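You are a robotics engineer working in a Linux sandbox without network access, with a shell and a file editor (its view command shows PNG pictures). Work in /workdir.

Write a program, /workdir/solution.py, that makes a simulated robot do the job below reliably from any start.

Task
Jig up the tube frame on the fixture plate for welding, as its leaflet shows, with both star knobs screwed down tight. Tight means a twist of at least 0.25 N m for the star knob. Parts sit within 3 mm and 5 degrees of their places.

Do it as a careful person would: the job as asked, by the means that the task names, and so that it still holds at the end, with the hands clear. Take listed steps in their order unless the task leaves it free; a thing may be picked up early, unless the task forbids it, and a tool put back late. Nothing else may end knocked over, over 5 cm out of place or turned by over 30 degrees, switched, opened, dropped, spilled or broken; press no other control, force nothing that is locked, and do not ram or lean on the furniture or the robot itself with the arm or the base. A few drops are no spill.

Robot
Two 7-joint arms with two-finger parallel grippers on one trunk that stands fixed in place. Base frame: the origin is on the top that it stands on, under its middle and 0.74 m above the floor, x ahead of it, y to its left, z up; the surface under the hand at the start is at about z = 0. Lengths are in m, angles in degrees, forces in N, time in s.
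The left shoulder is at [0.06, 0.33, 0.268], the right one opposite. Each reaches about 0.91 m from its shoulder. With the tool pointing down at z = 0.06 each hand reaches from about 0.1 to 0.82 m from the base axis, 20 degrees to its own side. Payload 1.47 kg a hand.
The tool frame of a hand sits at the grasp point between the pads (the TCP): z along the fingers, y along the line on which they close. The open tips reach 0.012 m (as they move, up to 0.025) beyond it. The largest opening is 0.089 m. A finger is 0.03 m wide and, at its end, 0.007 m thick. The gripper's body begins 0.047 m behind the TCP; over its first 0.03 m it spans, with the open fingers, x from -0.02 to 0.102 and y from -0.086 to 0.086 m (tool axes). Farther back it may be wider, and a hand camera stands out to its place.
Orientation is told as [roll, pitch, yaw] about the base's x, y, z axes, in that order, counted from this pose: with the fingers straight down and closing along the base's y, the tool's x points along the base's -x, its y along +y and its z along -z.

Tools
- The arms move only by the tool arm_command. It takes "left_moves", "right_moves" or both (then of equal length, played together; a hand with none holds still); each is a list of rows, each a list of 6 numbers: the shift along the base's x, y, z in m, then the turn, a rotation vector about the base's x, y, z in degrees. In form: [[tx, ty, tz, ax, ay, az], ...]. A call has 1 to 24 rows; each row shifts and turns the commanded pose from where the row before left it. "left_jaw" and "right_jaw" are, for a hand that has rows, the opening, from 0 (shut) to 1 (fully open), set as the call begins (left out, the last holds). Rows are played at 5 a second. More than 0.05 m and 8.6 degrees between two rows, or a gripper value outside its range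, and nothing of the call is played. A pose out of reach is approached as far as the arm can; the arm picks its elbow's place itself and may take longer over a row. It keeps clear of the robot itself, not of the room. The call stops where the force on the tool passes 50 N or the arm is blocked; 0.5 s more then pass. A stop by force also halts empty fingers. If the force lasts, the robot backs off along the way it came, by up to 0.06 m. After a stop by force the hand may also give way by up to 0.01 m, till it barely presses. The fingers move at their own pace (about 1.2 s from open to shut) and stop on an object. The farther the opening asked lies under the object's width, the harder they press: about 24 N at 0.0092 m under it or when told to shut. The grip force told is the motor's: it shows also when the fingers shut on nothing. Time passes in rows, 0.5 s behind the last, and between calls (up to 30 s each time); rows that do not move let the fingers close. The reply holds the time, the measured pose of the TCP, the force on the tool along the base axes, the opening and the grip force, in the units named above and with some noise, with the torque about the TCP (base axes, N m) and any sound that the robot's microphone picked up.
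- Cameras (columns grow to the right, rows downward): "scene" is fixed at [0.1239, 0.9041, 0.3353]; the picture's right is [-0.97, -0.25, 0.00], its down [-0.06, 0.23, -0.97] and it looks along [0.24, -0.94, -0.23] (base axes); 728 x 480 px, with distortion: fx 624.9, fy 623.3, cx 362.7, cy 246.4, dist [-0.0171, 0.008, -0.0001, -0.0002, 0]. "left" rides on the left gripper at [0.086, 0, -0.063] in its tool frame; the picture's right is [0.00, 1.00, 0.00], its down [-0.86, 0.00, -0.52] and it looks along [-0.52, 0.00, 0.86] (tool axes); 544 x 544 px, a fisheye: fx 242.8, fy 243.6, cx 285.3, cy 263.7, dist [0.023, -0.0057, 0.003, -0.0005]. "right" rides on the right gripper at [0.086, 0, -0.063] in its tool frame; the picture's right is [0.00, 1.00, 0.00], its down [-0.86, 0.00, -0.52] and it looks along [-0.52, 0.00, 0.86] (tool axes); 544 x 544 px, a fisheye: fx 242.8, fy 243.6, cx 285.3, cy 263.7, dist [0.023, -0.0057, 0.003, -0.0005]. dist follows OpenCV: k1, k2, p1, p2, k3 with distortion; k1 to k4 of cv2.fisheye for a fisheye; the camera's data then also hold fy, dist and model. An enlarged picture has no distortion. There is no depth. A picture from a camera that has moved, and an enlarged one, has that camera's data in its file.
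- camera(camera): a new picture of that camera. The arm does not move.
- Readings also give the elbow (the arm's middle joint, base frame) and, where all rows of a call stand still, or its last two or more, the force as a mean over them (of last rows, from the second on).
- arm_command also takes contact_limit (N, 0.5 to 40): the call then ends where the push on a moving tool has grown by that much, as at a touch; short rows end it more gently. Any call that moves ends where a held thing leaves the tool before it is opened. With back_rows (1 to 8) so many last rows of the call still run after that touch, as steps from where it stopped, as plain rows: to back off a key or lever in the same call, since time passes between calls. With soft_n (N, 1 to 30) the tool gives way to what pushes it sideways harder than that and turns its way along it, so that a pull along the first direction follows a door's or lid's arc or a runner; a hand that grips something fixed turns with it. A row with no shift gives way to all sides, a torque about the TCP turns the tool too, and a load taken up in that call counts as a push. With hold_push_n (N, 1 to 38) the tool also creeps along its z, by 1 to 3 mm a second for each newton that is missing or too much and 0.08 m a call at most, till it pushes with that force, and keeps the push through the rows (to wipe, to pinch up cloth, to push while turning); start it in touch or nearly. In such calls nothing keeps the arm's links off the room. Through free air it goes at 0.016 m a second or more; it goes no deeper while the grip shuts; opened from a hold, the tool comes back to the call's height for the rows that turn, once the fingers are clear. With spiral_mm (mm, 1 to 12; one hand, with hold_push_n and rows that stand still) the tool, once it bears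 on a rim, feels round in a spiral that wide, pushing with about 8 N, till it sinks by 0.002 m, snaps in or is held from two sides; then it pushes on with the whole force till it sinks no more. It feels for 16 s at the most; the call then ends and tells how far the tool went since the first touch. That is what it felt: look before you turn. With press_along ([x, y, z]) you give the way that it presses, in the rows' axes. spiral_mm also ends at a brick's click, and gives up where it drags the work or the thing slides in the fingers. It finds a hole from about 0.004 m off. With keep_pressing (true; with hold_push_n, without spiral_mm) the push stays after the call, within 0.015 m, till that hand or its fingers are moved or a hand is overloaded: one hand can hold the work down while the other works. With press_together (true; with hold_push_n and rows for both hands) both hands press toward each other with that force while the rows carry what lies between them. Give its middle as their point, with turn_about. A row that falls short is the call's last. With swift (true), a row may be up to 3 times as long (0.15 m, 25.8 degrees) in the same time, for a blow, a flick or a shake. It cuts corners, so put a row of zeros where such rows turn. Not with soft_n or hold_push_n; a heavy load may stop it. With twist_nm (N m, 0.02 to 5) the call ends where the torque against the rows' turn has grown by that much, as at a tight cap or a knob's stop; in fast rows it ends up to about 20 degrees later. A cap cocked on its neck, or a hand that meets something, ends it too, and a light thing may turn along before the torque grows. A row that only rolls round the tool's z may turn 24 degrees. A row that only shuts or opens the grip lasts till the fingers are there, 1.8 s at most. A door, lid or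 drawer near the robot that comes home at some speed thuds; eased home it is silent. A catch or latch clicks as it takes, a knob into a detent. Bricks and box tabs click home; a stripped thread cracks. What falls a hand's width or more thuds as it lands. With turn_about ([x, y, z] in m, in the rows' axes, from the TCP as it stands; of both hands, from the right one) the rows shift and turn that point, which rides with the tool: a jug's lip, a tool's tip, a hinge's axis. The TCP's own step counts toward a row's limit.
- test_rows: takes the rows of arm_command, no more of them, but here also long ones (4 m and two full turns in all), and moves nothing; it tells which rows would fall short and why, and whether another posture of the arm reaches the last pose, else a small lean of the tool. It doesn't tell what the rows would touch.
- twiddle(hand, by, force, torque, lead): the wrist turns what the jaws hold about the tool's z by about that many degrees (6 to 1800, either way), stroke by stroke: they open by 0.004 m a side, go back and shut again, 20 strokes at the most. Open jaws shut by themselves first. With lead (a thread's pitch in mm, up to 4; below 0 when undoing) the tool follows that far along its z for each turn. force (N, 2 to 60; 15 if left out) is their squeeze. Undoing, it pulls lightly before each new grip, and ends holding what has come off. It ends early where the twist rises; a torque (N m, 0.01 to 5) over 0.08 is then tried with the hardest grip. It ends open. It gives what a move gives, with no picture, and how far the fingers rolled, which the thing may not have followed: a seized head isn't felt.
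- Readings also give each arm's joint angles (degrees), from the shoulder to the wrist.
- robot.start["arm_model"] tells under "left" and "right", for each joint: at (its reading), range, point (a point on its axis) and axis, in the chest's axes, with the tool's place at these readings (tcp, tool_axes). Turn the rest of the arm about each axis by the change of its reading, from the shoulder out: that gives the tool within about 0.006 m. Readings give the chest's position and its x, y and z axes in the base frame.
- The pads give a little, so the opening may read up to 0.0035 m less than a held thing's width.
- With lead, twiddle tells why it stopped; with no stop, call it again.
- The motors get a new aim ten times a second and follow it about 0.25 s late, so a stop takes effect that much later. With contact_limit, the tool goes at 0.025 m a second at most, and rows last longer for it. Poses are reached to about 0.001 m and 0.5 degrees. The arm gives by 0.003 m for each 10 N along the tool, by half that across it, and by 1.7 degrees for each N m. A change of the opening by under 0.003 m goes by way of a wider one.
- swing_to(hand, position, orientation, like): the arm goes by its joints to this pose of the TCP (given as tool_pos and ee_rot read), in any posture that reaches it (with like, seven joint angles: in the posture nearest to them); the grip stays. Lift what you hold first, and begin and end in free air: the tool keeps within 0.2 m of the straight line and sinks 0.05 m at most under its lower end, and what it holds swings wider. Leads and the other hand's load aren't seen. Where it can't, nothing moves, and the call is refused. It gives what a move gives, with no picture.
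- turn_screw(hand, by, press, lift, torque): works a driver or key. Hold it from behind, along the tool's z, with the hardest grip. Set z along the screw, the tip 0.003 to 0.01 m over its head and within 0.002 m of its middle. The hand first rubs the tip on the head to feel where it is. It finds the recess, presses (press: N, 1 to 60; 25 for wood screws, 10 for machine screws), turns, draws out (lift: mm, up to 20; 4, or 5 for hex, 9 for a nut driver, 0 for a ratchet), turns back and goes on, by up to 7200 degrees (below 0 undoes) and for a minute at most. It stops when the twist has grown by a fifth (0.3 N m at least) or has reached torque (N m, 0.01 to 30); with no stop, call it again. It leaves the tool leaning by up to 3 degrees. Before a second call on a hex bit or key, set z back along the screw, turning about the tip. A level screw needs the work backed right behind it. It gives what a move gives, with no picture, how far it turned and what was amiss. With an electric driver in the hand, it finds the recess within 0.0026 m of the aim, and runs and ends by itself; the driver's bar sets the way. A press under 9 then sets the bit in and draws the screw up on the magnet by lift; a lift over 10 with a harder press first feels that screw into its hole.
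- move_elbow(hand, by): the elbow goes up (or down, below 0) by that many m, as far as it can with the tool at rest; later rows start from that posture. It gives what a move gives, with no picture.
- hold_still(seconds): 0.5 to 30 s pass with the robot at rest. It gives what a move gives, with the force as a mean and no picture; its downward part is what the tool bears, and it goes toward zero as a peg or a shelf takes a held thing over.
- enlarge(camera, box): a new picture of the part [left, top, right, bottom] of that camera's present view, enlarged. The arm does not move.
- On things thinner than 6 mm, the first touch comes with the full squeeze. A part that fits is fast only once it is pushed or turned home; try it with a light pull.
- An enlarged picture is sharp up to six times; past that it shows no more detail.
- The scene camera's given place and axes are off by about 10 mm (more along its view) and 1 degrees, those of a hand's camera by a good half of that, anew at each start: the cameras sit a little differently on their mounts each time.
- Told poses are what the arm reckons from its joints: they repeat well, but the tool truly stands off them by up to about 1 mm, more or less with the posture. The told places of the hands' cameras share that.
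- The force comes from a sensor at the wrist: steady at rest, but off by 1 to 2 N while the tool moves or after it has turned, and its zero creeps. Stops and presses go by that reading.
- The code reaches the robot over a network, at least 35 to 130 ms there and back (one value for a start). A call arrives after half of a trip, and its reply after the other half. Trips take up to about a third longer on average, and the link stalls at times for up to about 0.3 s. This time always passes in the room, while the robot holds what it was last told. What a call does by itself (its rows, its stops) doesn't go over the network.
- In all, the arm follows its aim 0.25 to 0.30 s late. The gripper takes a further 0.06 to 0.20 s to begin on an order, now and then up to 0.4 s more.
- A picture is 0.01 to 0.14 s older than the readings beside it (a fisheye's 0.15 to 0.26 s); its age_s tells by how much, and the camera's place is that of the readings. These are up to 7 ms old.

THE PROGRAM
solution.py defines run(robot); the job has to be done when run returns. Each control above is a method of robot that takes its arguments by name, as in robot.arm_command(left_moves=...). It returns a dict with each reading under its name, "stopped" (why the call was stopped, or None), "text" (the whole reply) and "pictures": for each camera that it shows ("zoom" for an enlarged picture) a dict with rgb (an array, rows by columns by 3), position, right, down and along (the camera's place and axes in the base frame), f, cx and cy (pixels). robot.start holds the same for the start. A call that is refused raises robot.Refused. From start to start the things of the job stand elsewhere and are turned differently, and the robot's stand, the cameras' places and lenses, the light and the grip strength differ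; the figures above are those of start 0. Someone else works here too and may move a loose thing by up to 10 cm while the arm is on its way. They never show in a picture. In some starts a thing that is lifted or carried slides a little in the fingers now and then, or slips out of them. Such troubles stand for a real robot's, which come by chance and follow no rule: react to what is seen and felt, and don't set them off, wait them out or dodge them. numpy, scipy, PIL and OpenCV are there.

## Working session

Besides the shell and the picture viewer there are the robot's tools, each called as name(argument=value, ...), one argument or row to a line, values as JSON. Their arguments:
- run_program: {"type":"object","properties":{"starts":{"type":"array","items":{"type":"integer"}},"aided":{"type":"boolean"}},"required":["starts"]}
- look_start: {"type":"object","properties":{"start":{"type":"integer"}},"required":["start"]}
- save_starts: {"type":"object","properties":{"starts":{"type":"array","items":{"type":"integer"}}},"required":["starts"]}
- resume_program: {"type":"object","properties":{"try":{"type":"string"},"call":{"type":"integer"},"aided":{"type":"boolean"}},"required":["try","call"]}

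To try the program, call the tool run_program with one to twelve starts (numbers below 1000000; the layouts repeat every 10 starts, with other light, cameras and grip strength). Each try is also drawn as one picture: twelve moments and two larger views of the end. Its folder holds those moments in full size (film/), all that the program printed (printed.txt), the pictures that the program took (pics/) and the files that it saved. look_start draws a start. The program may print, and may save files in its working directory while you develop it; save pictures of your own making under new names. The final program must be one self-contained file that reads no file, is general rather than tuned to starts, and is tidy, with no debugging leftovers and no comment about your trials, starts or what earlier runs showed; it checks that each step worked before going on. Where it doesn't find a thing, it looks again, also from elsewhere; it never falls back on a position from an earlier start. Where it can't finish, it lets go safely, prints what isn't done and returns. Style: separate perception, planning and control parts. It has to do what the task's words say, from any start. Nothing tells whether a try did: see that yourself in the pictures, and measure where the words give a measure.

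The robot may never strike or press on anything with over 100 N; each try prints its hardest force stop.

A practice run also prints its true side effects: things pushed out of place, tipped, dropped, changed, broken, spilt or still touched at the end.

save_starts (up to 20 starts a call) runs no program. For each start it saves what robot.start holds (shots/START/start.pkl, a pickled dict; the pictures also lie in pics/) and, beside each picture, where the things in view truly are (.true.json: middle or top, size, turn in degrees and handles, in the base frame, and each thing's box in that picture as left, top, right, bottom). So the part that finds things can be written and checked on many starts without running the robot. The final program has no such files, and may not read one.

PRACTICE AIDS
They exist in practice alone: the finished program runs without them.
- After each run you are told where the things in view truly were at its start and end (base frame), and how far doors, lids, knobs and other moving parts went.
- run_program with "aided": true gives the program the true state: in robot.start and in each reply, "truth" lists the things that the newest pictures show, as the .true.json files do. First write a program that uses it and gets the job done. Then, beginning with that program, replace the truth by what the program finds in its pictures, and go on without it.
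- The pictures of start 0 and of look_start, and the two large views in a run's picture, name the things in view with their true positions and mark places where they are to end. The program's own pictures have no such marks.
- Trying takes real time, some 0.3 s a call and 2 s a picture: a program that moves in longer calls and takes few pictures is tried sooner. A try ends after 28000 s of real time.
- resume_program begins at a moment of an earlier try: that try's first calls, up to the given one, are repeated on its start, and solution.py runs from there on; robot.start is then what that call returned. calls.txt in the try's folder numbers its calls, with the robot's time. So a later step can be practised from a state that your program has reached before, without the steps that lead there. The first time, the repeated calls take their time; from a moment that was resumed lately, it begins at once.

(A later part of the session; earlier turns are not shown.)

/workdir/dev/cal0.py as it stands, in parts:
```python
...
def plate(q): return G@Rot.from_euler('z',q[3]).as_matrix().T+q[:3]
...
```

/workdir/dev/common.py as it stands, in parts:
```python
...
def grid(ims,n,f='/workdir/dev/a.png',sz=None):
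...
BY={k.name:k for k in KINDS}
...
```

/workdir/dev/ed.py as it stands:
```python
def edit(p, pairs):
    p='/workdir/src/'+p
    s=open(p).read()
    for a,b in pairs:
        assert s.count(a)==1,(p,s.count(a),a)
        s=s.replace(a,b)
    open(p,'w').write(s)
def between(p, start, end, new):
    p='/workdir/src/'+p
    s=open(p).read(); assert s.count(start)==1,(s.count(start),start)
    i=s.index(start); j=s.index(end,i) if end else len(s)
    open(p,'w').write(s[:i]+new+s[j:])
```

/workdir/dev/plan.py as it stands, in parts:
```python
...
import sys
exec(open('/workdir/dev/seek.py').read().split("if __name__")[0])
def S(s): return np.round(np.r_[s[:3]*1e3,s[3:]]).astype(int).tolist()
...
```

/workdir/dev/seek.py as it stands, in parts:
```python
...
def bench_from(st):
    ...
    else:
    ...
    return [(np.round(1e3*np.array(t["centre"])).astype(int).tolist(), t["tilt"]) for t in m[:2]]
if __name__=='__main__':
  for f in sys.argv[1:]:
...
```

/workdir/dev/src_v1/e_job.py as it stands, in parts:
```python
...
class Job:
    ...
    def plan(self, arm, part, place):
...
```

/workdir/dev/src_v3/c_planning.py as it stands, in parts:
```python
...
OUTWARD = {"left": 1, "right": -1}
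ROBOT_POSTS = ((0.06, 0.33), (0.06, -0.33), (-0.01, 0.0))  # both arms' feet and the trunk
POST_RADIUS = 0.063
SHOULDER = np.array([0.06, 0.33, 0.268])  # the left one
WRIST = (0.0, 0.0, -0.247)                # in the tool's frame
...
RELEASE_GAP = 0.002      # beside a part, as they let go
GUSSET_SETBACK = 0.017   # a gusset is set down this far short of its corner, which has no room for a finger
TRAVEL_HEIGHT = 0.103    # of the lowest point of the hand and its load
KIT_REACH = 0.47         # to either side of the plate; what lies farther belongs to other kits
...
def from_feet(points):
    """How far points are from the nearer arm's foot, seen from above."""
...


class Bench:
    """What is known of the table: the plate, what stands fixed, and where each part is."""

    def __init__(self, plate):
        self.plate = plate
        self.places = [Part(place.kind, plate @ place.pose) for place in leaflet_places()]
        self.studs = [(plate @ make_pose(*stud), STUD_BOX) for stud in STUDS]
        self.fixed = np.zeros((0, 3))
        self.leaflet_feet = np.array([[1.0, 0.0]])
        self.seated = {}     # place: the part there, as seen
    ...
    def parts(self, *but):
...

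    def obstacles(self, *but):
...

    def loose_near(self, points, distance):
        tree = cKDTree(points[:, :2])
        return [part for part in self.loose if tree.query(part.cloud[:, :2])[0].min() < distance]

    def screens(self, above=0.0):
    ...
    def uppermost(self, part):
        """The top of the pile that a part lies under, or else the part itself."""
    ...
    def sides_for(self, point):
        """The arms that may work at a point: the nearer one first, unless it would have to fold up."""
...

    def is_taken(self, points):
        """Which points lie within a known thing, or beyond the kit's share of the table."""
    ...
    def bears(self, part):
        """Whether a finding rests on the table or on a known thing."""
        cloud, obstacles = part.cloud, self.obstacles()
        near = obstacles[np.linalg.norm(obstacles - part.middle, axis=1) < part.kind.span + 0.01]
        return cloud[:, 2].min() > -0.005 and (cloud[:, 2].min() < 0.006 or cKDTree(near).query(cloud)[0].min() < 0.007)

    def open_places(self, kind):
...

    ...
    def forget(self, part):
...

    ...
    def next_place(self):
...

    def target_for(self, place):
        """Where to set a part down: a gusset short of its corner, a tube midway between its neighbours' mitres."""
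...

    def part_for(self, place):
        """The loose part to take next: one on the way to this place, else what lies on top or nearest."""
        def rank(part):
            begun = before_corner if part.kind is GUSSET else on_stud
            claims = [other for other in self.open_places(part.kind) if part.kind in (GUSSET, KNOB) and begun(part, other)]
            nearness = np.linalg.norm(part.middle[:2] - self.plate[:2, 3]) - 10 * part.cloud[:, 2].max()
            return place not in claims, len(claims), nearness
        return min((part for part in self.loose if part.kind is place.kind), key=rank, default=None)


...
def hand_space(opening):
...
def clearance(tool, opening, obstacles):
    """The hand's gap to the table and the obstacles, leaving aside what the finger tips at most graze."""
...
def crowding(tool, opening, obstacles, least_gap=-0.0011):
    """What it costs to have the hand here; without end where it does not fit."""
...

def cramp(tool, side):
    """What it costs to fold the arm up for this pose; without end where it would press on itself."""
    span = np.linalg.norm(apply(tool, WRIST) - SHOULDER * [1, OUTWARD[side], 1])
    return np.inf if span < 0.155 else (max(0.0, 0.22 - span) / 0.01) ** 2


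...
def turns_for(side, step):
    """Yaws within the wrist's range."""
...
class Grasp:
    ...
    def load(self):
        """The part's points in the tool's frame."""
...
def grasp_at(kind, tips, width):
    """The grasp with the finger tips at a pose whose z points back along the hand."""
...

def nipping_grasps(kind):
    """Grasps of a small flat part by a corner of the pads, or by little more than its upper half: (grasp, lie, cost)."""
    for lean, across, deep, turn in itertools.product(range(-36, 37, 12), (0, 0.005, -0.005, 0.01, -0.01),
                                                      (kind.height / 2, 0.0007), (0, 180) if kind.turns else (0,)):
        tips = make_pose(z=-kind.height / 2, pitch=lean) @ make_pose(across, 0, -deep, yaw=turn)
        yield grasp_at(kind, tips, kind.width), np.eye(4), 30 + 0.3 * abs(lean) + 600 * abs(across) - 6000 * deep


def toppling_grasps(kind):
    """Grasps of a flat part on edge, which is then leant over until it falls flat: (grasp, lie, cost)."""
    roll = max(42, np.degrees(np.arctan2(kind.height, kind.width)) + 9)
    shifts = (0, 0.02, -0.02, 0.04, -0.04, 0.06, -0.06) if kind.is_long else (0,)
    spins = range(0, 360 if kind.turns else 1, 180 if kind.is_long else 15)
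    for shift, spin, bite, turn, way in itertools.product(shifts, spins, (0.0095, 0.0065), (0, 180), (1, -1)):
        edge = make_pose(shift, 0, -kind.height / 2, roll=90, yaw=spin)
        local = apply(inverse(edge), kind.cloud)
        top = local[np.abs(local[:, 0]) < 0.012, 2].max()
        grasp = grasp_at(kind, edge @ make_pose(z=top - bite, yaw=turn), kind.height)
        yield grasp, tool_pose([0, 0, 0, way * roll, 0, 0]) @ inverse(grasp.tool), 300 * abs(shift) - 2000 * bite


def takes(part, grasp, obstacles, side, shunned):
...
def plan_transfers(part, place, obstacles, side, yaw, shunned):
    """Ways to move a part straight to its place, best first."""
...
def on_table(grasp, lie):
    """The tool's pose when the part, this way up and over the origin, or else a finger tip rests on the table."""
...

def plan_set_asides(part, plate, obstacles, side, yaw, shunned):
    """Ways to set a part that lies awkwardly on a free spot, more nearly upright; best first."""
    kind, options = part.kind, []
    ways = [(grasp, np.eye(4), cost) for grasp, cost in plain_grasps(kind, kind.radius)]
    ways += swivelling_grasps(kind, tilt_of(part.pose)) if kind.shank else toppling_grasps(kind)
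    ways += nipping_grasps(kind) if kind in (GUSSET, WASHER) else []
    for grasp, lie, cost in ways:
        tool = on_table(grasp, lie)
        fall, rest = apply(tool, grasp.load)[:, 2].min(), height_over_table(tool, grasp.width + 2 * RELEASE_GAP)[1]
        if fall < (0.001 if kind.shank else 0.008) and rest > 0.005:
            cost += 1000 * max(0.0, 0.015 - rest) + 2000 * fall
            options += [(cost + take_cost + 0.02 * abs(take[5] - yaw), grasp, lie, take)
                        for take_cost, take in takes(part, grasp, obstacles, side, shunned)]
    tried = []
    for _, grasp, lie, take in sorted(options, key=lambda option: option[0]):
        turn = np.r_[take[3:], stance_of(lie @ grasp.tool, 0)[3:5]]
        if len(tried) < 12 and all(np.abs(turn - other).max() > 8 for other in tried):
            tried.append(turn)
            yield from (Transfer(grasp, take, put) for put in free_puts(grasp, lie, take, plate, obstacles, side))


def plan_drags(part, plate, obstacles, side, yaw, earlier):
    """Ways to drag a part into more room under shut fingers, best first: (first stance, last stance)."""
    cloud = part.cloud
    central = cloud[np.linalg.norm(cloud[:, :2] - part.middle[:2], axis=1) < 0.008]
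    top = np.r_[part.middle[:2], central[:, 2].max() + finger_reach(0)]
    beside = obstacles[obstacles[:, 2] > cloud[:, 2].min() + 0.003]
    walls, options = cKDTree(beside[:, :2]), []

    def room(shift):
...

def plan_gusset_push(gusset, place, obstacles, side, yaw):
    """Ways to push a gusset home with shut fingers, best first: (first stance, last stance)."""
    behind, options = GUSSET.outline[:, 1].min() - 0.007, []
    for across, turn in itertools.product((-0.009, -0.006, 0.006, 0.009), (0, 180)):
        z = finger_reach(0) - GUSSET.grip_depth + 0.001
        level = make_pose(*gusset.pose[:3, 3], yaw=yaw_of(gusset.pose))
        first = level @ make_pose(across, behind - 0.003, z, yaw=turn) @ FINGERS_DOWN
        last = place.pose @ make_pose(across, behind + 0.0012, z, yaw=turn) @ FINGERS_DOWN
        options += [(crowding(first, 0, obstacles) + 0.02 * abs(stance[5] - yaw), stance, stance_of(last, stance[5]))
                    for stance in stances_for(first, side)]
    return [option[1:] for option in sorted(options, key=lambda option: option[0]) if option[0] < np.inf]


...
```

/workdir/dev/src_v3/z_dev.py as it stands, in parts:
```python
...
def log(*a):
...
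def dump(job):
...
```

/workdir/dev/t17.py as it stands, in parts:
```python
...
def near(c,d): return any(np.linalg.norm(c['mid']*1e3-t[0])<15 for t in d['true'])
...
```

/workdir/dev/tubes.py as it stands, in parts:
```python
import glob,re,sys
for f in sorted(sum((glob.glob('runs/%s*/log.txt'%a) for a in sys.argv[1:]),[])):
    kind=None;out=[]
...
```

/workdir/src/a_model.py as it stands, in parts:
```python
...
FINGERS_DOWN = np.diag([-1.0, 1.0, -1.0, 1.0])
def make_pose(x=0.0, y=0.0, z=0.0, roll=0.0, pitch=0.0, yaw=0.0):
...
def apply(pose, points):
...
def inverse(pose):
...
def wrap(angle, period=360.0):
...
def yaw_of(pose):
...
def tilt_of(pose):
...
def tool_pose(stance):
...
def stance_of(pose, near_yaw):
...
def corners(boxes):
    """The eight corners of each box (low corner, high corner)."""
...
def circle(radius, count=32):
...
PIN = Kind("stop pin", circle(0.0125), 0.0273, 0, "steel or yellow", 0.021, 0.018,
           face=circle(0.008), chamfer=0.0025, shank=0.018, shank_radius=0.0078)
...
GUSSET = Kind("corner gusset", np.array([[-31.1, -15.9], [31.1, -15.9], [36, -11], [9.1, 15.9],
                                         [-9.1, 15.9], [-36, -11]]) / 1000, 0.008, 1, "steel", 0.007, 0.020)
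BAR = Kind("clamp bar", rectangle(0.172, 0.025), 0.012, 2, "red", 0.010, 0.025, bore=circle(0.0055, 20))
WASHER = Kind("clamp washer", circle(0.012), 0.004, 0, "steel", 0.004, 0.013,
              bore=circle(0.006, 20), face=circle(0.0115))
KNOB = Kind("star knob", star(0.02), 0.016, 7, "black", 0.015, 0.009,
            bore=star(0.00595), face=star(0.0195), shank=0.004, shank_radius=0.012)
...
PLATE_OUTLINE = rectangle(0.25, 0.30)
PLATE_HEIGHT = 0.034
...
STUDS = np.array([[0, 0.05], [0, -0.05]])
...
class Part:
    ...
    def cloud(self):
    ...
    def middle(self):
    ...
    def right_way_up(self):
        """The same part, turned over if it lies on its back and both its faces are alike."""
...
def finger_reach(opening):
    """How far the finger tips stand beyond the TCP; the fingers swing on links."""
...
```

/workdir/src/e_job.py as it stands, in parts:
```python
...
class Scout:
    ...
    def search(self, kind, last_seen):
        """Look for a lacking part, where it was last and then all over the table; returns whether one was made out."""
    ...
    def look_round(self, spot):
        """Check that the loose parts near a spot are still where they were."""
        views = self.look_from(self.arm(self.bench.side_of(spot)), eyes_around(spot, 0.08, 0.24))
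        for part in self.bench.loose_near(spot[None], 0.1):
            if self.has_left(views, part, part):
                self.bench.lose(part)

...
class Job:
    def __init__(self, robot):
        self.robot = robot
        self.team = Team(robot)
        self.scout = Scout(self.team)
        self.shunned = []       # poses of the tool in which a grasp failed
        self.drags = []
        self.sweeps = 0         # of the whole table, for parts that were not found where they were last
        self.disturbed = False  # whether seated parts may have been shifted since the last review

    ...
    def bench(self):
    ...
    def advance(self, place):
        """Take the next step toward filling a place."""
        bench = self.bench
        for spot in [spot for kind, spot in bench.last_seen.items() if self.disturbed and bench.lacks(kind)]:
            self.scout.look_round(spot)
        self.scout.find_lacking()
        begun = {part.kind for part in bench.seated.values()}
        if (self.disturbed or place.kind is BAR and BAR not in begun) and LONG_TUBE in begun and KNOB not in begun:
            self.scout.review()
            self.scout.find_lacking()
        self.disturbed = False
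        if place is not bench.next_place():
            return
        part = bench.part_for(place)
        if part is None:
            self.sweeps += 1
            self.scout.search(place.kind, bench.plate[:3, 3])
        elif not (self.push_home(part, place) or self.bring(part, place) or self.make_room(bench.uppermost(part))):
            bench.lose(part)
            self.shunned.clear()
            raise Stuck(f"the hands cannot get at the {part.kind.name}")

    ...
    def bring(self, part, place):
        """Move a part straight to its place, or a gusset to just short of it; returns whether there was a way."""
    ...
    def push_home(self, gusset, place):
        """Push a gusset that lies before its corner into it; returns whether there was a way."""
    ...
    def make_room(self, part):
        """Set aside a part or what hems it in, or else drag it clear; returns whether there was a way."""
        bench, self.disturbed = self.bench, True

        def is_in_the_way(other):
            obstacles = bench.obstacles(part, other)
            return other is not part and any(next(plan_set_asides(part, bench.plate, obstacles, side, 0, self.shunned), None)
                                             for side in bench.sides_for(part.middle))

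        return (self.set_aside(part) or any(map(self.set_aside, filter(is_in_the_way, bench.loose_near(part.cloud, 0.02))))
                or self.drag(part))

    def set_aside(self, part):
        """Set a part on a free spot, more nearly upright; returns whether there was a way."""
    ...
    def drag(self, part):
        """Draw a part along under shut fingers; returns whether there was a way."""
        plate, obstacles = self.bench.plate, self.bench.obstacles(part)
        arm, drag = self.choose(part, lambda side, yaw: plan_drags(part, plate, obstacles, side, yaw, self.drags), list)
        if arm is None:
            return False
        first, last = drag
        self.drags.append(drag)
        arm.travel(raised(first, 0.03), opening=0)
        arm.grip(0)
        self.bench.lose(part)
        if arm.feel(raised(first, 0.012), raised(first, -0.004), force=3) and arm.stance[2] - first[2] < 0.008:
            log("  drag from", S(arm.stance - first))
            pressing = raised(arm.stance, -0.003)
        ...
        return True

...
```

```bash
cd /workdir; ls runs/025_start47/state_*.pkl | wc -l; grep STEP runs/025_start47/log.txt | awk '{printf "%s:%s ",$1,$4}'; echo; for r in runs/019_start2[4-9] runs/019_start3* runs/021* runs/024* runs/025*; do echo -n "$r $(grep STEP $r/log.txt | tail -1 | awk '{print $4}'); "; done
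cat > dev/mc.py <<'E'
"""mc.py make seed n | mc.py plan file [indices]: settle dropped parts on a height map; see whether the planner has a way"""
import sys
exec(open('/workdir/dev/seek.py').read().split("if __name__")[0])
def S(s): return np.round(np.r_[s[:3]*1e3,s[3:]]).astype(int).tolist()
O=np.array([-0.05,-0.6]); C=0.001
def hmap(b):
    H=np.zeros((1300,750),np.float32)
    def put(pts,z):
        m=np.zeros(H.shape,np.uint8); cv2.fillConvexPoly(m,cv2.convexHull(np.rint((pts[:,:2]-O)/C).astype(np.int32)),1); H[m>0]=np.maximum(H[m>0],z)
    put(apply(b.plate,np.c_[PLATE_OUTLINE,np.zeros(4)]),0.034)
    for s in STUDS:
        put(apply(b.plate,np.c_[circle(0.005)+s,np.zeros(32)]),0.079); put(apply(b.plate,np.c_[circle(0.008)+s,np.zeros(32)]),0.039)
    for p in ROBOT_POSTS: put(circle(POST_RADIUS)+p,0.2)
    f=b.fixed
    for z in (0.024,0.012,0.004):
        pts=f[(abs(f[:,2]-z)<1e-5)&(f[:,0]<0.45)&(f[:,0]>0.15)]
        for g in ([pts] if z!=0.012 else [pts[pts[:,0]<0.35],pts[pts[:,0]>=0.35]]):
            if len(g): put(g,z)
    for p in b.parts(): c=p.cloud; put(c,c[:,2].max())
    return H
def settle(H,kind,xy,R,rng,drift):
    pts=kind.cloud[rng.permutation(len(kind.cloud))[:500]]; pts=np.vstack([pts,kind.edges['point'][::2]]); com=kind.cloud.mean(0); pts=pts-com
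    def z(xy,R):
        p=pts@R.T; ij=np.clip(np.rint((p[:,:2]+xy-O)/C).astype(int),0,[749,1299]); return (H[ij[:,1],ij[:,0]]-p[:,2]).max()
    x0=xy; best=z(xy,R)
    for k in range(2500):
        s=1.0 if k<1200 else 0.3 if k<2000 else 0.08
        w=rng.normal(size=3)*0.06*s*[1,1,0.2]; R2=cv2.Rodrigues(w)[0]@R; x2=xy+rng.normal(size=2)*0.0007*s
        if np.linalg.norm(x2-x0)>drift: continue
        v=z(x2,R2)
        if v<best-1e-7: best,xy,R=v,x2,R2
    pose=np.eye(4); pose[:3,:3]=R; pose[:3,3]=np.r_[xy,best]-R@com; return pose
def states():
    out=[]
    for r in glob.glob('/workdir/runs/02[145]_*')+glob.glob('/workdir/runs/019_*'):
        for l in open(r+'/log.txt'):
            w=l.split()
            if len(w)>6 and w[2]=='STEP' and w[-1]=='1': out.append((int(w[3]),f'{r}/state_{int(w[0]):04d}.pkl'))
    return out
def make(seed,n):
    rng=np.random.default_rng(seed); all_=states(); out=[]
    while len(out)<n:
        step=rng.integers(18); c=[f for s,f in all_ if s==step]; f=c[rng.integers(len(c))]
        b=bench_from(pickle.load(open(f,'rb'))['bench']); place=b.next_place(); part=b.part_for(place)
        if part is None or b.leaflet_feet[:,0].max()>0.9: continue
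        kind=part.kind; b.forget(part); t=rng.uniform(0,1)
        xy=part.middle[:2]*(1-t)+t*place.middle[:2]+rng.normal(size=2)*(0.03 if kind.shank else 0.015)
        if b.is_taken(np.r_[xy,0.3][None])[0]: continue
        yaw=yaw_of(part.pose)+rng.uniform(0,1)*wrap(yaw_of(place.pose)-yaw_of(part.pose))+rng.normal()*20
        if kind.is_long: R=make_pose(roll=rng.choice([0,0,90,-90])*(kind is not BAR or rng.random()<0.3)+rng.normal()*10,yaw=yaw)
        elif kind is PIN or rng.random()<0.3: R=np.eye(4); R[:3,:3]=Rotation.random(random_state=int(rng.integers(1e9))).as_matrix()
        else: R=make_pose(roll=rng.normal()*15,pitch=rng.normal()*15,yaw=rng.uniform(0,360))
        pose=settle(hmap(b),kind,xy,R[:3,:3],rng,rng.choice([0.015,0.04]))
        if Part(kind,pose).middle[2]>0.1: continue
        out.append((f,kind.name,part.pose,pose))
    pickle.dump(out,open(f'/workdir/dev/mc_{seed}.pkl','wb'))
def case(c):
    f,name,was,pose=c; b=bench_from(pickle.load(open(f,'rb'))['bench'])
    b.loose=[p for p in b.loose if not np.allclose(p.pose,was)]; part=Part(BY[name],pose).right_way_up(); b.loose.append(part); return b,part
def verdict(b,part):
    place=b.next_place(); sides=b.sides_for(part.middle)
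    first=lambda plan: next((x for s in sides for x in itertools.islice(plan(s),1)),None)
    if b.uppermost(part) is not part: return 'under'
    ob=b.obstacles(part)
    if first(lambda s: plan_transfers(part,b.target_for(place),ob,s,0,[])): return 'direct'
    if first(lambda s: plan_set_asides(part,b.plate,ob,s,0,[])): return 'aside'
    for other in (b.blockers(part) if hasattr(b,'blockers') else b.loose_near(part.cloud,0.02)):
        o2=b.obstacles(part,other)
        if other is not part and first(lambda s: plan_set_asides(part,b.plate,o2,s,0,[])): return 'blocker' if other in b.loose else 'unseat '+other.kind.name
    if first(lambda s: plan_drags(part,b.plate,ob,s,0,[])): return 'drag'
    return 'NONE'
if __name__=='__main__':
  if sys.argv[1]=='make': make(int(sys.argv[2]),int(sys.argv[3]))
  else:
    cases=pickle.load(open(sys.argv[2],'rb'))
    for i in map(int,sys.argv[3:]) if sys.argv[3:] else range(len(cases)):
        b,part=case(cases[i]); t=time.time(); v=verdict(b,part)
        print(i,part.kind.name.replace(' ','_'),np.round(1e3*(part.middle-[0,b.plate[1,3]-0.015,0])).astype(int).tolist(),round(tilt_of(part.pose)),v,round(time.time()-t),flush=True)
E
sed -i 's/return np.inf if span < 0.155/return np.inf if span < 0.168/' src/c_planning.py
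export OMP_NUM_THREADS=1; for s in 1 2; do (timeout 560 sh -c "python3 dev/mc.py make $s 200 && python3 dev/mc.py plan dev/mc_$s.pkl" > /tmp/mc$s.txt 2>&1 &) ; done; sleep 400; wc -l /tmp/mc?.txt; tail -3 /tmp/mc1.txt
```

```text
27
36:0 56:1 76:2 96:3 116:4 136:5 156:6 180:7 185:7 262:8 267:8 293:8 364:8 440:9 465:10 487:10 500:11 513:11 586:11 597:12 623:12 695:13 710:13 782:14 802:15 822:16 851:17 
runs/019_start24 11; runs/019_start25 14; runs/019_start26 17; runs/019_start27 17; runs/019_start28 2; runs/019_start29 17; runs/019_start30 17; runs/019_start31 17; runs/021_start32 17; runs/021_start33 17; runs/021_start34 17; runs/021_start36 17; runs/024_start40 12; runs/024_start41 17; runs/025_start42 6; runs/025_start43 10; runs/025_start44 13; runs/025_start45 9; runs/025_start46 14; runs/025_start47 17;   54 /tmp/mc1.txt
  64 /tmp/mc2.txt
 118 total
51 stop_pin [201, -307, 36] 90 aside 5
52 long_tube [428, 27, 44] 0 direct 1
53 corner_gusset [400, -154, 6] 8 aside 2
```

```bash
cd /workdir; sleep 150; pkill -f mc.py; export OMP_NUM_THREADS=1; cat /tmp/mc?.txt | awk '{c[$2" "$7]++} END{for(k in c) print k,c[k]}' | sort | tr '\n' ';'; echo; grep -E "NONE|drag|under" /tmp/mc?.txt | cut -c8-
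```

```text
clamp_bar aside 2;clamp_bar direct 15;clamp_washer NONE 2;clamp_washer aside 6;clamp_washer direct 9;clamp_washer under 3;corner_gusset NONE 1;corner_gusset aside 6;corner_gusset direct 1;corner_gusset drag 2;long_tube NONE 2;long_tube aside 4;long_tube blocker 1;long_tube direct 7;long_tube drag 5;short_tube aside 8;short_tube direct 7;star_knob aside 4;star_knob direct 9;star_knob drag 1;star_knob under 1;stop_pin NONE 2;stop_pin aside 43;stop_pin direct 1;stop_pin drag 3;
1.txt:4 clamp_washer [337, -60, 36] 0 under 0
1.txt:18 clamp_washer [338, -60, 46] 90 under 0
1.txt:20 clamp_washer [337, 39, 36] 0 under 0
1.txt:28 long_tube [260, 208, 28] 60 drag 39
1.txt:43 long_tube [309, 230, 30] 83 drag 26
1.txt:45 long_tube [398, 58, 71] 88 drag 15
1.txt:47 long_tube [292, 194, 40] 90 NONE 53
1.txt:54 star_knob [374, 29, 44] 180 drag 47
1.txt:57 stop_pin [343, -149, 12] 90 NONE 18
1.txt:60 long_tube [382, 31, 44] 90 drag 21
1.txt:62 corner_gusset [546, 2, 4] 0 drag 15
1.txt:66 stop_pin [268, -148, 29] 77 drag 19
2.txt:10 stop_pin [321, -168, 22] 120 drag 26
2.txt:17 clamp_washer [330, -63, 36] 0 NONE 39
2.txt:23 corner_gusset [369, -155, 16] 47 NONE 3
2.txt:24 corner_gusset [380, -116, 38] 0 drag 6
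2.txt:47 star_knob [371, 41, 52] 90 under 0
2.txt:49 stop_pin [330, -55, 46] 90 drag 8
2.txt:63 stop_pin [372, -57, 57] 180 NONE 50
2.txt:65 long_tube [248, 34, 44] 90 drag 22
2.txt:66 clamp_washer [329, -63, 36] 0 NONE 40
2.txt:70 long_tube [359, 194, 37] 88 NONE 38
```

```bash
cd /workdir; python3 - <<'E'
exec(open('/workdir/dev/ed.py').read())
edit('c_planning.py',[
('''    def loose_near(self, points, distance):
        tree = cKDTree(points[:, :2])
        return [part for part in self.loose if tree.query(part.cloud[:, :2])[0].min() < distance]
''','''    def is_on_plate(self, part):
        return np.all(np.abs(apply(inverse(self.plate), part.middle)[:2]) < PLATE_OUTLINE[2])

    def blockers(self, part):
        """The parts that may hem a part in: loose ones, then those of the jig that lift out, the last seated first."""
        seated = [other for other in self.seated.values() if not other.kind.shank and self.is_on_plate(part)]
        return [other for other in near(self.loose + seated[::-1], part.cloud, 0.025) if other is not part]
'''),
('''class Bench:
''','''def near(parts, points, distance):
    """Those parts that come within a distance of the points, seen from above."""
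    tree = cKDTree(points[:, :2])
    return [part for part in parts if tree.query(part.cloud[:, :2])[0].min() < distance]


class Bench:
'''),
('''    def part_for(self, place):
        """The loose part to take next: one on the way to this place, else what lies on top or nearest."""
        def rank(part):
            begun = before_corner if part.kind is GUSSET else on_stud
            claims = [other for other in self.open_places(part.kind) if part.kind in (GUSSET, KNOB) and begun(part, other)]
            nearness = np.linalg.norm(part.middle[:2] - self.plate[:2, 3]) - 10 * part.cloud[:, 2].max()
            return place not in claims, len(claims), nearness
        return min((part for part in self.loose if part.kind is place.kind), key=rank, default=None)
''','''    def claims(self, part):
        """The open places that a loose part is on its way into."""
        begun = {GUSSET: before_corner, KNOB: on_stud}.get(part.kind)
        return [place for place in self.open_places(part.kind) if begun and begun(part, place)]

    def part_for(self, place):
        """The loose part to take next: one on the way to this place, else what lies on top or nearest."""
        def rank(part):
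            nearness = np.linalg.norm(part.middle[:2] - self.plate[:2, 3]) - 10 * part.cloud[:, 2].max()
            return place not in self.claims(part), len(self.claims(part)), nearness
        return min((part for part in self.loose if part.kind is place.kind), key=rank, default=None)

    def litter(self, but):
        """The loose parts that have no business on the plate."""
        return [part for part in self.loose if part is not but and self.is_on_plate(part) and not self.claims(part)]
'''),
])
edit('b_perception.py',[
("        near = obstacles","        near = obstacles") ] if False else [])
edit('c_planning.py',[("""        near = obstacles[np.linalg.norm(obstacles - part.middle, axis=1) < part.kind.span + 0.01]
        return cloud[:, 2].min() > -0.005 and (cloud[:, 2].min() < 0.006 or cKDTree(near).query(cloud)[0].min() < 0.007)""",
"""        around = obstacles[np.linalg.norm(obstacles - part.middle, axis=1) < part.kind.span + 0.01]
        return cloud[:, 2].min() > -0.005 and (cloud[:, 2].min() < 0.006 or cKDTree(around).query(cloud)[0].min() < 0.007)""")])
edit('e_job.py',[
("for part in self.bench.loose_near(spot[None], 0.1):","for part in near(self.bench.loose, spot[None], 0.1):"),
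('''            self.scout.search(place.kind, bench.plate[:3, 3])
        elif not (self.push_home(part, place) or self.bring(part, place) or self.make_room(bench.uppermost(part))):
''','''            self.scout.search(place.kind, bench.plate[:3, 3])
        elif not (any(map(self.make_room, bench.litter(part)))
                  or self.push_home(part, place) or self.bring(part, place) or self.make_room(part)):
'''),
('''        """Set aside a part or what hems it in, or else drag it clear; returns whether there was a way."""
        bench, self.disturbed = self.bench, True

        def is_in_the_way(other):
            obstacles = bench.obstacles(part, other)
            return other is not part and any(next(plan_set_asides(part, bench.plate, obstacles, side, 0, self.shunned), None)
                                             for side in bench.sides_for(part.middle))

        return (self.set_aside(part) or any(map(self.set_aside, filter(is_in_the_way, bench.loose_near(part.cloud, 0.02))))
                or self.drag(part))
''','''        """Set aside a part or what covers it or hems it in, or else drag it clear; returns whether there was a way."""
        bench, self.disturbed = self.bench, True
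        part = bench.uppermost(part)

        def is_in_the_way(other):
            obstacles = bench.obstacles(part, other, bench.uppermost(other))
            return any(next(plan_set_asides(part, bench.plate, obstacles, side, 0, self.shunned), None)
                       for side in bench.sides_for(part.middle))

        blockers = map(bench.uppermost, filter(is_in_the_way, bench.blockers(part)))
        return self.set_aside(part) or any(map(self.set_aside, blockers)) or self.drag(part)
'''),
])
E
cat > dev/mcshow.py <<'E'
import sys
exec(open('/workdir/dev/mc.py').read().split("if __name__")[0].replace('''.split("if __name__")[0])''','''.split("if __name__")[0])''',1)) if False else None
s=open('/workdir/dev/mc.py').read(); exec(s[:s.rindex("if __name__")])
ims=[]
for a in sys.argv[1:]:
    k,i=a.split(':'); b,part=case(pickle.load(open(f'/workdir/dev/mc_{k}.pkl','rb'))[int(i)])
    H=hmap(b); im=cv2.cvtColor(np.uint8(np.clip(40+H*2600,0,255)),cv2.COLOR_GRAY2BGR); c=((part.middle[:2]-O)/C).astype(int); R=130 if part.kind.is_long else 65; sc=360/(2*R)
    im=cv2.resize(np.pad(im,((R,R),(R,R),(0,0)))[c[1]:c[1]+2*R,c[0]:c[0]+2*R],(360,360),interpolation=cv2.INTER_NEAREST)
    pts=apply(part.pose,part.kind.edges['point'])
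    for p in pts[np.argsort(pts[:,2])]:
        u=(p[2]-pts[:,2].min())/np.ptp(pts[:,2]); cv2.circle(im,tuple(np.rint(((p[:2]-O)/C-c+R)*sc).astype(int).tolist()),1,(int(255*(1-u)),0,int(255*u)),-1)
    im=im[::-1].copy(); cv2.putText(im,f'{a} {part.kind.name} t{tilt_of(part.pose):.0f} z{pts[:,2].min()*1e3:.0f}-{pts[:,2].max()*1e3:.0f}',(4,14),0,0.45,(0,255,0)); ims.append(im)
grid(ims,4,'/tmp/m.png')
E
python3 dev/mcshow.py 1:47 1:57 2:23 2:63 2:70 1:28 1:43 1:45 1:54 1:60 1:66 2:10
```

```text
(no output)
```

View /tmp/m.png

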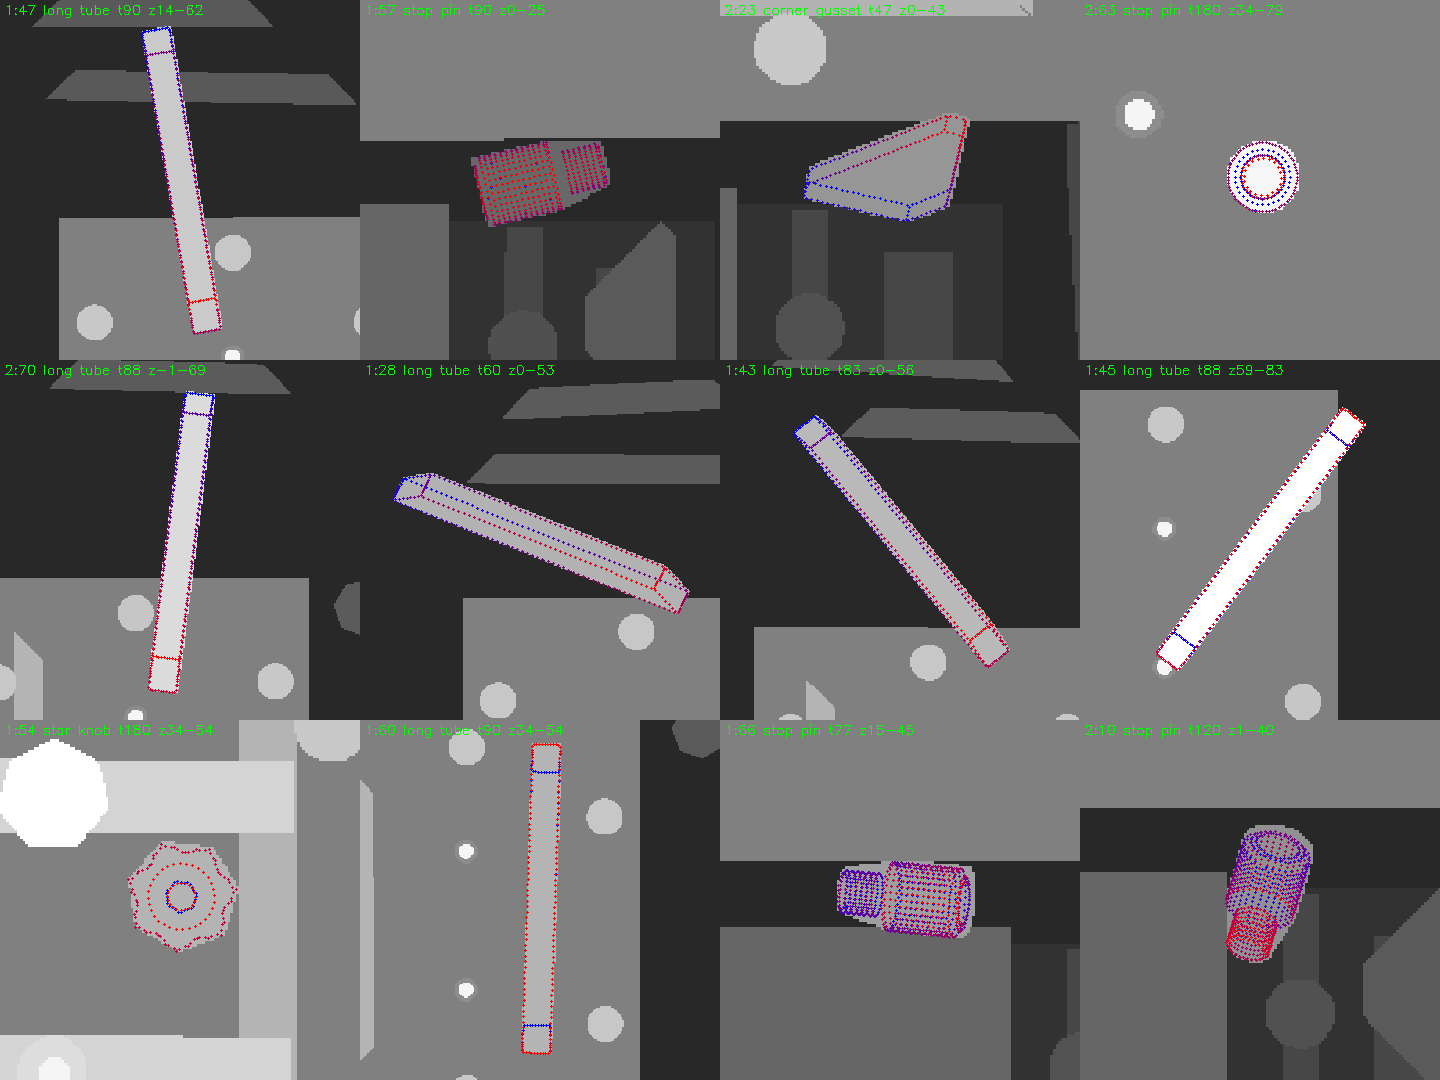

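```bash
cd /workdir; cat > /tmp/t4.py <<'E'
import sys
s=open('/workdir/dev/mc.py').read(); exec(s[:s.rindex("if __name__")])
plain=free_puts
def free_puts(grasp,lie,start,plate,ob,side):
    r=plain(grasp,lie,start,plate,ob,side); calls.append((S(start)[3:],S(stance_of(lie@grasp.tool,0))[3:5],len(r))); return r
for a in sys.argv[1:]:
    k,i=a.split(':'); c=pickle.load(open(f'/workdir/dev/mc_{k}.pkl','rb'))[int(i)]; b,part=case(c)
    for side in b.sides_for(part.middle):
        calls=[]; next(plan_set_asides(part,b.plate,b.obstacles(part),side,0,[]),None); print(a,c[0][14:26],side,calls[:5],len(calls),flush=True)
E
export OMP_NUM_THREADS=1; python3 /tmp/t4.py 1:47 2:63 2:70 1:60 1:43 1:45 1:28 2:10
```

```text
1:47 019_start30/ left [([0, 8, 100], [-54, 0], 0), ([0, 8, 100], [54, 0], 0), ([0, -8, 280], [54, 0], 0), ([0, -8, 280], [-54, 0], 0)] 4
1:47 019_start30/ right [([0, -8, -80], [54, 0], 0), ([0, -8, -80], [-54, 0], 0), ([0, 8, -260], [-54, 0], 0), ([0, 8, -260], [54, 0], 0)] 4
2:63 019_start24/ right [([0, -30, -24], [0, 60], 0), ([0, -30, -99], [0, 60], 0), ([0, -30, -114], [0, 60], 0), ([0, -30, -129], [0, 60], 0), ([0, -30, -144], [0, 60], 0)] 12
2:63 019_start24/ left [([0, -30, -24], [0, 60], 0), ([0, -30, 51], [0, 60], 0), ([0, -30, 66], [0, 60], 0), ([0, -30, 81], [0, 60], 0), ([0, -30, 96], [0, 60], 0)] 12
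2:70 019_start24/ left [([-2, 14, 83], [54, 0], 0), ([-2, 14, 83], [-54, 0], 0), ([2, -14, 263], [-54, 0], 0), ([2, -14, 263], [54, 0], 0)] 4
2:70 019_start24/ right [([2, -14, -97], [-54, 0], 0), ([2, -14, -97], [54, 0], 0), ([-2, 14, -277], [54, 0], 0), ([-2, 14, -277], [-54, 0], 0)] 4
1:60 024_start41/ left [([0, 0, 88], [-54, 0], 0), ([0, 0, 88], [54, 0], 0), ([0, 0, 268], [54, 0], 0), ([0, 0, 268], [-54, 0], 0)] 4
1:60 024_start41/ right [([0, 0, -92], [54, 0], 0), ([0, 0, -92], [-54, 0], 0), ([0, 0, -272], [-54, 0], 0), ([0, 0, -272], [54, 0], 0)] 4
1:43 021_start34/ left [([7, 10, 130], [-54, 0], 0), ([7, 10, 130], [54, 0], 0)] 2
1:43 021_start34/ right [([-7, -10, -50], [54, 0], 0), ([-7, -10, -50], [-54, 0], 0), ([7, 10, -230], [-54, 0], 0), ([7, 10, -230], [54, 0], 0)] 4
1:45 025_start43/ left [([-2, -1, 53], [-54, 0], 0), ([-2, -1, 53], [54, 0], 0), ([2, 1, 233], [54, 0], 0), ([2, 1, 233], [-54, 0], 0)] 4
1:45 025_start43/ right [([2, 1, -127], [54, 0], 0), ([2, 1, -127], [-54, 0], 0)] 2
1:28 021_start36/ left [([-30, -7, -22], [54, 0], 0), ([-30, -7, -22], [-54, 0], 0), ([30, 7, 158], [-54, 0], 0), ([30, 7, 158], [54, 0], 0)] 4
1:28 021_start36/ right [([-30, -7, -22], [54, 0], 0), ([-30, -7, -22], [-54, 0], 0), ([30, 7, -202], [-54, 0], 0), ([30, 7, -202], [54, 0], 0)] 4
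2:10 025_start43/ right [] 0
2:10 025_start43/ left [] 0
```

```bash
cd /workdir; python3 - <<'E'
exec(open('/workdir/dev/ed.py').read())
between('c_planning.py','def free_puts(','def plan_set_asides(',
'''class Skyline:
    """The table seen from above, cell by cell."""
    CELL = 0.004

    def __init__(self, obstacles):
        heights = np.zeros((400, 400), np.float32)
        np.maximum.at(heights, self.cells(obstacles), obstacles[:, 2])
        self.heights = cv2.dilate(heights, np.ones((3, 3)))

    def cells(self, points):
        return tuple(np.moveaxis(np.clip(np.rint(points[..., :2] / self.CELL).astype(int) + 200, 0, 399), -1, 0))

    def gaps(self, points, floor):
        """How far points are from where a level floor ends."""
        level = np.uint8(np.abs(self.heights - floor) < 0.001)
        return self.CELL * cv2.distanceTransform(level, cv2.DIST_L2, 5)[self.cells(points)]

    def is_under(self, points):
        return self.heights[self.cells(points)] < points[..., 2] + 0.0005


def free_puts(grasp, lie, start, plate, obstacles, side):
    """Stances that set a held part down on a free spot, this way up: the best for each turn of the hand.

    Where the table is short of room, a long part may be tipped over on the plate.
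    """
    tools, opening, skyline = [on_table(grasp, lie)], grasp.width + 2 * RELEASE_GAP, Skyline(obstacles)
    if grasp.kind.shank and abs(lie[2, 2]) < 0.5:  # to stand it up later, the hand must lean toward its top
        tools.append(tool_pose([0, 0, 0.03, 0, 60, np.degrees(np.arctan2(lie[1, 2], lie[0, 2]))]))
    footprint = apply(tools[0], grasp.load)[::len(grasp.load) // 60]
    hand = np.vstack([apply(tool, corners(hand_space(opening)).reshape(-1, 3)) for tool in tools])
    floors = (0.0, PLATE_HEIGHT) if grasp.kind.is_long and 0.3 < abs(lie[2, 2]) < 0.9 else (0.0,)
    grid = np.array(list(itertools.product(np.arange(0.09, 0.52, 0.01), plate[1, 3] + np.arange(-0.3, 0.305, 0.01), floors)))
    grid = grid[(OUTWARD[side] * grid[:, 1] > -0.08) & (from_feet(grid) > 0.21)]
    options = []
    for floor, yaw in itertools.product(floors, turns_for(side, 15)):
        turn = make_pose(yaw=yaw - yaw_of(tools[0] @ FINGERS_DOWN))
        spots = grid[(grid[:, 2] == floor) & (skyline.gaps(grid, floor) > 0.012)]
        gaps = skyline.gaps(spots[:, None] + apply(turn, footprint), floor).min(1)
        costs = 100 * np.linalg.norm(spots - start[:3], axis=1) + 2000 * np.maximum(0.03 - gaps, 0) + 300 * floor
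        fitting = (gaps > 0.012) & skyline.is_under(spots[:, None] + apply(turn, hand)).all(1)
        for tool in tools:
            fitting &= np.abs(spots[:, 1] + apply(turn @ tool, [0, 0, -0.15])[1] - plate[1, 3]) < 0.34
            fitting &= arm_span(spots + apply(turn @ tool, WRIST), side) > 0.205
        for k in np.flatnonzero(fitting)[np.argsort(costs[fitting])][:12]:
            poses = [make_pose(*spots[k]) @ turn @ tool for tool in tools]
            if all(clearance(pose, opening, obstacles[obstacles[:, 2] > floor + 0.001]) > 0.004 for pose in poses):
                options.append((costs[k] + 0.1 * abs(yaw - start[5]), stance_of(poses[0], yaw)))
                break
    return [stance for _, stance in sorted(options, key=lambda option: option[0])]


''')
edit('c_planning.py',[
('''def cramp(tool, side):
    """What it costs to fold the arm up for this pose; without end where it would press on itself."""
    span = np.linalg.norm(apply(tool, WRIST) - SHOULDER * [1, OUTWARD[side], 1])
''','''def arm_span(wrist, side):
    return np.linalg.norm(wrist - SHOULDER * [1, OUTWARD[side], 1], axis=-1)


def cramp(tool, side):
    """What it costs to fold the arm up for this pose; without end where it would press on itself."""
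    span = arm_span(apply(tool, WRIST), side)
'''),
('''def nipping_grasps(kind):
    """Grasps of a small flat part by a corner of the pads, or by little more than its upper half: (grasp, lie, cost)."""
    for lean, across, deep, turn in itertools.product(range(-36, 37, 12), (0, 0.005, -0.005, 0.01, -0.01),
                                                      (kind.height / 2, 0.0007), (0, 180) if kind.turns else (0,)):
        tips = make_pose(z=-kind.height / 2, pitch=lean) @ make_pose(across, 0, -deep, yaw=turn)
        yield grasp_at(kind, tips, kind.width), np.eye(4), 30 + 0.3 * abs(lean) + 600 * abs(across) - 6000 * deep
''','''def nipping_grasps(kind):
    """Grasps of a small flat part by a corner of the pads, or by little more than its upper half: (grasp, lie, cost)."""
    for (x, y, turn, width), lean, across, deep, flip in itertools.product(
            GUSSET_HOLDS if kind is GUSSET else [(0, 0, 0, kind.width)], range(-36, 37, 12),
            (0, 0.005, -0.005, 0.01, -0.01), (kind.height / 2, 0.0007), (0, 180) if kind.turns else (0,)):
        tips = make_pose(x, y, -kind.height / 2, pitch=lean, yaw=turn) @ make_pose(across, 0, -deep, yaw=flip)
        cost = 30 + 15 * bool(turn) + 0.3 * abs(lean) + 600 * abs(across) - 6000 * deep
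        yield grasp_at(kind, tips, width), np.eye(4), cost


def carrying_grasps(kind):
    """Grasps by top and bottom of a part on its side, which is set down on its side again: (grasp, lie, cost)."""
    if kind.is_long:
        holds = [(make_pose(shift, 0, 0, pitch=lean), 0.0155 * abs(np.sin(np.radians(lean))) - 0.007)
                 for shift in (0, 0.03, -0.03, 0.06, -0.06) for lean in (0, 20, -20, 36, -36)]
    else:
        holds = [(make_pose(across), z) for across in (0, 0.005, -0.005, 0.01, -0.01) for z in (-0.006, -0.002)]
    for (hold, z), roll, flip in itertools.product(holds, (90, -90) if kind.is_long else (90,), (0, 180)):
        tips = make_pose(*kind.middle, roll=roll) @ make_pose(z=z) @ hold @ make_pose(yaw=flip)
        yield grasp_at(kind, tips, kind.length), make_pose(roll=-roll), 90 + 300 * abs(hold[0, 3]) + 2000 * z
'''),
('''    ways += nipping_grasps(kind) if kind in (GUSSET, WASHER) else []
''','''    ways += nipping_grasps(kind) if kind in (GUSSET, WASHER) else carrying_grasps(kind)
'''),
('''TRAVEL_HEIGHT = 0.103 ''','''# Lines across a gusset on which the jaws can hold it: their middle (x, y), their turn, and the width.
GUSSET_HOLDS = ((0, 0, 0, 0.0318), (0, -0.011, 90, 0.072), (-0.011, 0, -45, 0.0509), (0.011, 0, 45, 0.0509))
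TRAVEL_HEIGHT = 0.103 '''),
])
between('c_planning.py','def plan_drags(','def plan_gusset_push(',
'''def drag_shifts(part, plate, obstacles, earlier):
    """Level shifts that bring a part into more room, the best first."""
    cloud, middle, options = part.cloud, part.middle[:2], []
    walls = cKDTree(obstacles[obstacles[:, 2] > cloud[:, 2].min() + 0.003, :2])

    def room(shift):
        """The share of the part that touches something, and a measure of the room around it."""
        gaps = np.minimum(walls.query(cloud[:, :2] + shift, distance_upper_bound=0.025)[0], 0.025)
        return np.mean(gaps < 0.003), gaps.min() + gaps.mean() + 0.4 * min(from_feet(middle + shift), 0.21)

    touching, first_room = room(0)
    for way in circle(1, 48):
        repeats = sum(part.holds(spot, 0.002) and np.dot(shift, way) > 0.5 * np.linalg.norm(shift) for spot, shift in earlier)
        gains = [(0.0, 0.0)]
        for length in np.arange(0.004, 0.12, 0.004):
            (x, y), (touches, new_room) = middle + way * length, room(way * length)
            astray = x < min(middle[0], 0.12) or abs(y - plate[1, 3]) > max(abs(middle[1] - plate[1, 3]), 0.34)
            if astray or touches > 1.2 * touching + 0.2 / np.sqrt(len(cloud)):
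                break
            gains.append((new_room - first_room - 0.1 * length, length))
        gain, length = max(gains)
        options += [(0.02 * repeats - gain, way * length)] * bool(gain > 0.003)
    return [shift for _, shift in sorted(options, key=lambda option: option[0])]


def plan_drags(part, plate, obstacles, side, yaw, earlier):
    """Ways to drag a part into more room under shut fingers, upright ones first: (first stance, last stance)."""
    cloud = part.cloud
    top = np.r_[part.middle[:2], cloud[np.linalg.norm(cloud[:, :2] - part.middle[:2], axis=1) < 0.008, 2].max()]
    shifts = drag_shifts(part, plate, obstacles, earlier)
    obstacles = obstacles[(np.linalg.norm(obstacles - top, axis=1) < 0.35) & (obstacles[:, 2] > top[2] - 0.01)]

    def cost_of(first, shift):
        cost = 0.0
        for stance in np.linspace(first, first + shift, 6):
            if cost < np.inf:
                cost = max(cost, cramp(tool_pose(stance), side) + crowding(tool_pose(stance), 0, obstacles, 0.0012))
        return cost + 0.02 * abs(first[5] - yaw)

    for rolls, shift in itertools.product(((0,), (18, -18, 32, -32)), shifts):
        shift, ways = np.r_[shift, 0, 0, 0, 0], []
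        for ahead, roll, turn in itertools.product((0, 0.004, 0.008), rolls, turns_for(side, 15)):
            tips = top + ahead * shift[:3] / np.linalg.norm(shift) + [0, 0, 0.007 * abs(np.sin(np.radians(roll)))]
            first = np.r_[apply(make_pose(*tips, roll, 0, turn), [0, 0, finger_reach(0)]), roll, 0, turn]
            ways.append((cost_of(first, shift) + 1000 * ahead + 0.3 * abs(roll), first))
        yield from ((first, first + shift) for cost, first in sorted(ways, key=lambda way: way[0])[:3] if cost < np.inf)


''')
edit('c_planning.py',[("repeats = sum(part.holds(spot, 0.002) and np.dot(shift, way) > 0.5 * np.linalg.norm(shift) for spot, shift in earlier)",
"repeats = sum(np.linalg.norm(spot - middle) < 0.01 and np.dot(shift, way) > 0 for spot, shift in earlier)")])
edit('e_job.py',[("        self.drags.append(drag)\n","        self.drags.append((part.middle[:2], (last - first)[:2]))\n"),
("        self.drags = []\n","        self.drags = []         # from where and by how much parts were dragged\n")])
E
export OMP_NUM_THREADS=1; (python3 dev/mc.py plan dev/mc_1.pkl 47 57 28 43 45 54 60 62 66 > /tmp/a1.txt 2>&1 &); python3 dev/mc.py plan dev/mc_2.pkl 10 17 23 24 49 63 65 66 70; sleep 5; cat /tmp/a1.txt; python3 dev/plan.py runs/025_start43/seek_0682.pkl runs/025_start43/seek_0628.pkl runs/025_start45/seek_0378.pkl
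```

```text
10 stop_pin [321, -168, 22] 120 drag 33
17 clamp_washer [330, -63, 36] 0 unseat clamp bar 58
23 corner_gusset [369, -155, 16] 47 aside 4
24 corner_gusset [380, -116, 38] 0 unseat short tube 11
49 stop_pin [330, -55, 46] 90 aside 7
63 stop_pin [372, -57, 57] 180 NONE 28
65 long_tube [248, 34, 44] 90 aside 2
66 clamp_washer [329, -63, 36] 0 unseat clamp bar 50
70 long_tube [359, 194, 37] 88 aside 2
47 long_tube [292, 194, 40] 90 aside 2
57 stop_pin [343, -149, 12] 90 NONE 40
28 long_tube [260, 208, 28] 60 aside 2
43 long_tube [309, 230, 30] 83 aside 2
45 long_tube [398, 58, 71] 88 aside 2
54 star_knob [374, 29, 44] 180 unseat clamp bar 60
60 long_tube [382, 31, 44] 90 aside 2
62 corner_gusset [546, 2, 4] 0 drag 8
66 stop_pin [268, -148, 29] 77 aside 11
t43 0682 gusset 26 [359, -222, 15]  NONE 7
t43 0628 washer 21 [318, -241, 11]  NONE 20
t45 0378 t tube 90 [210, 351, 10]  aside left 1 [242, 300, 35, 0, 0, 122] [318, 333, 30, 54, 0, 120] 0.0118 2
```

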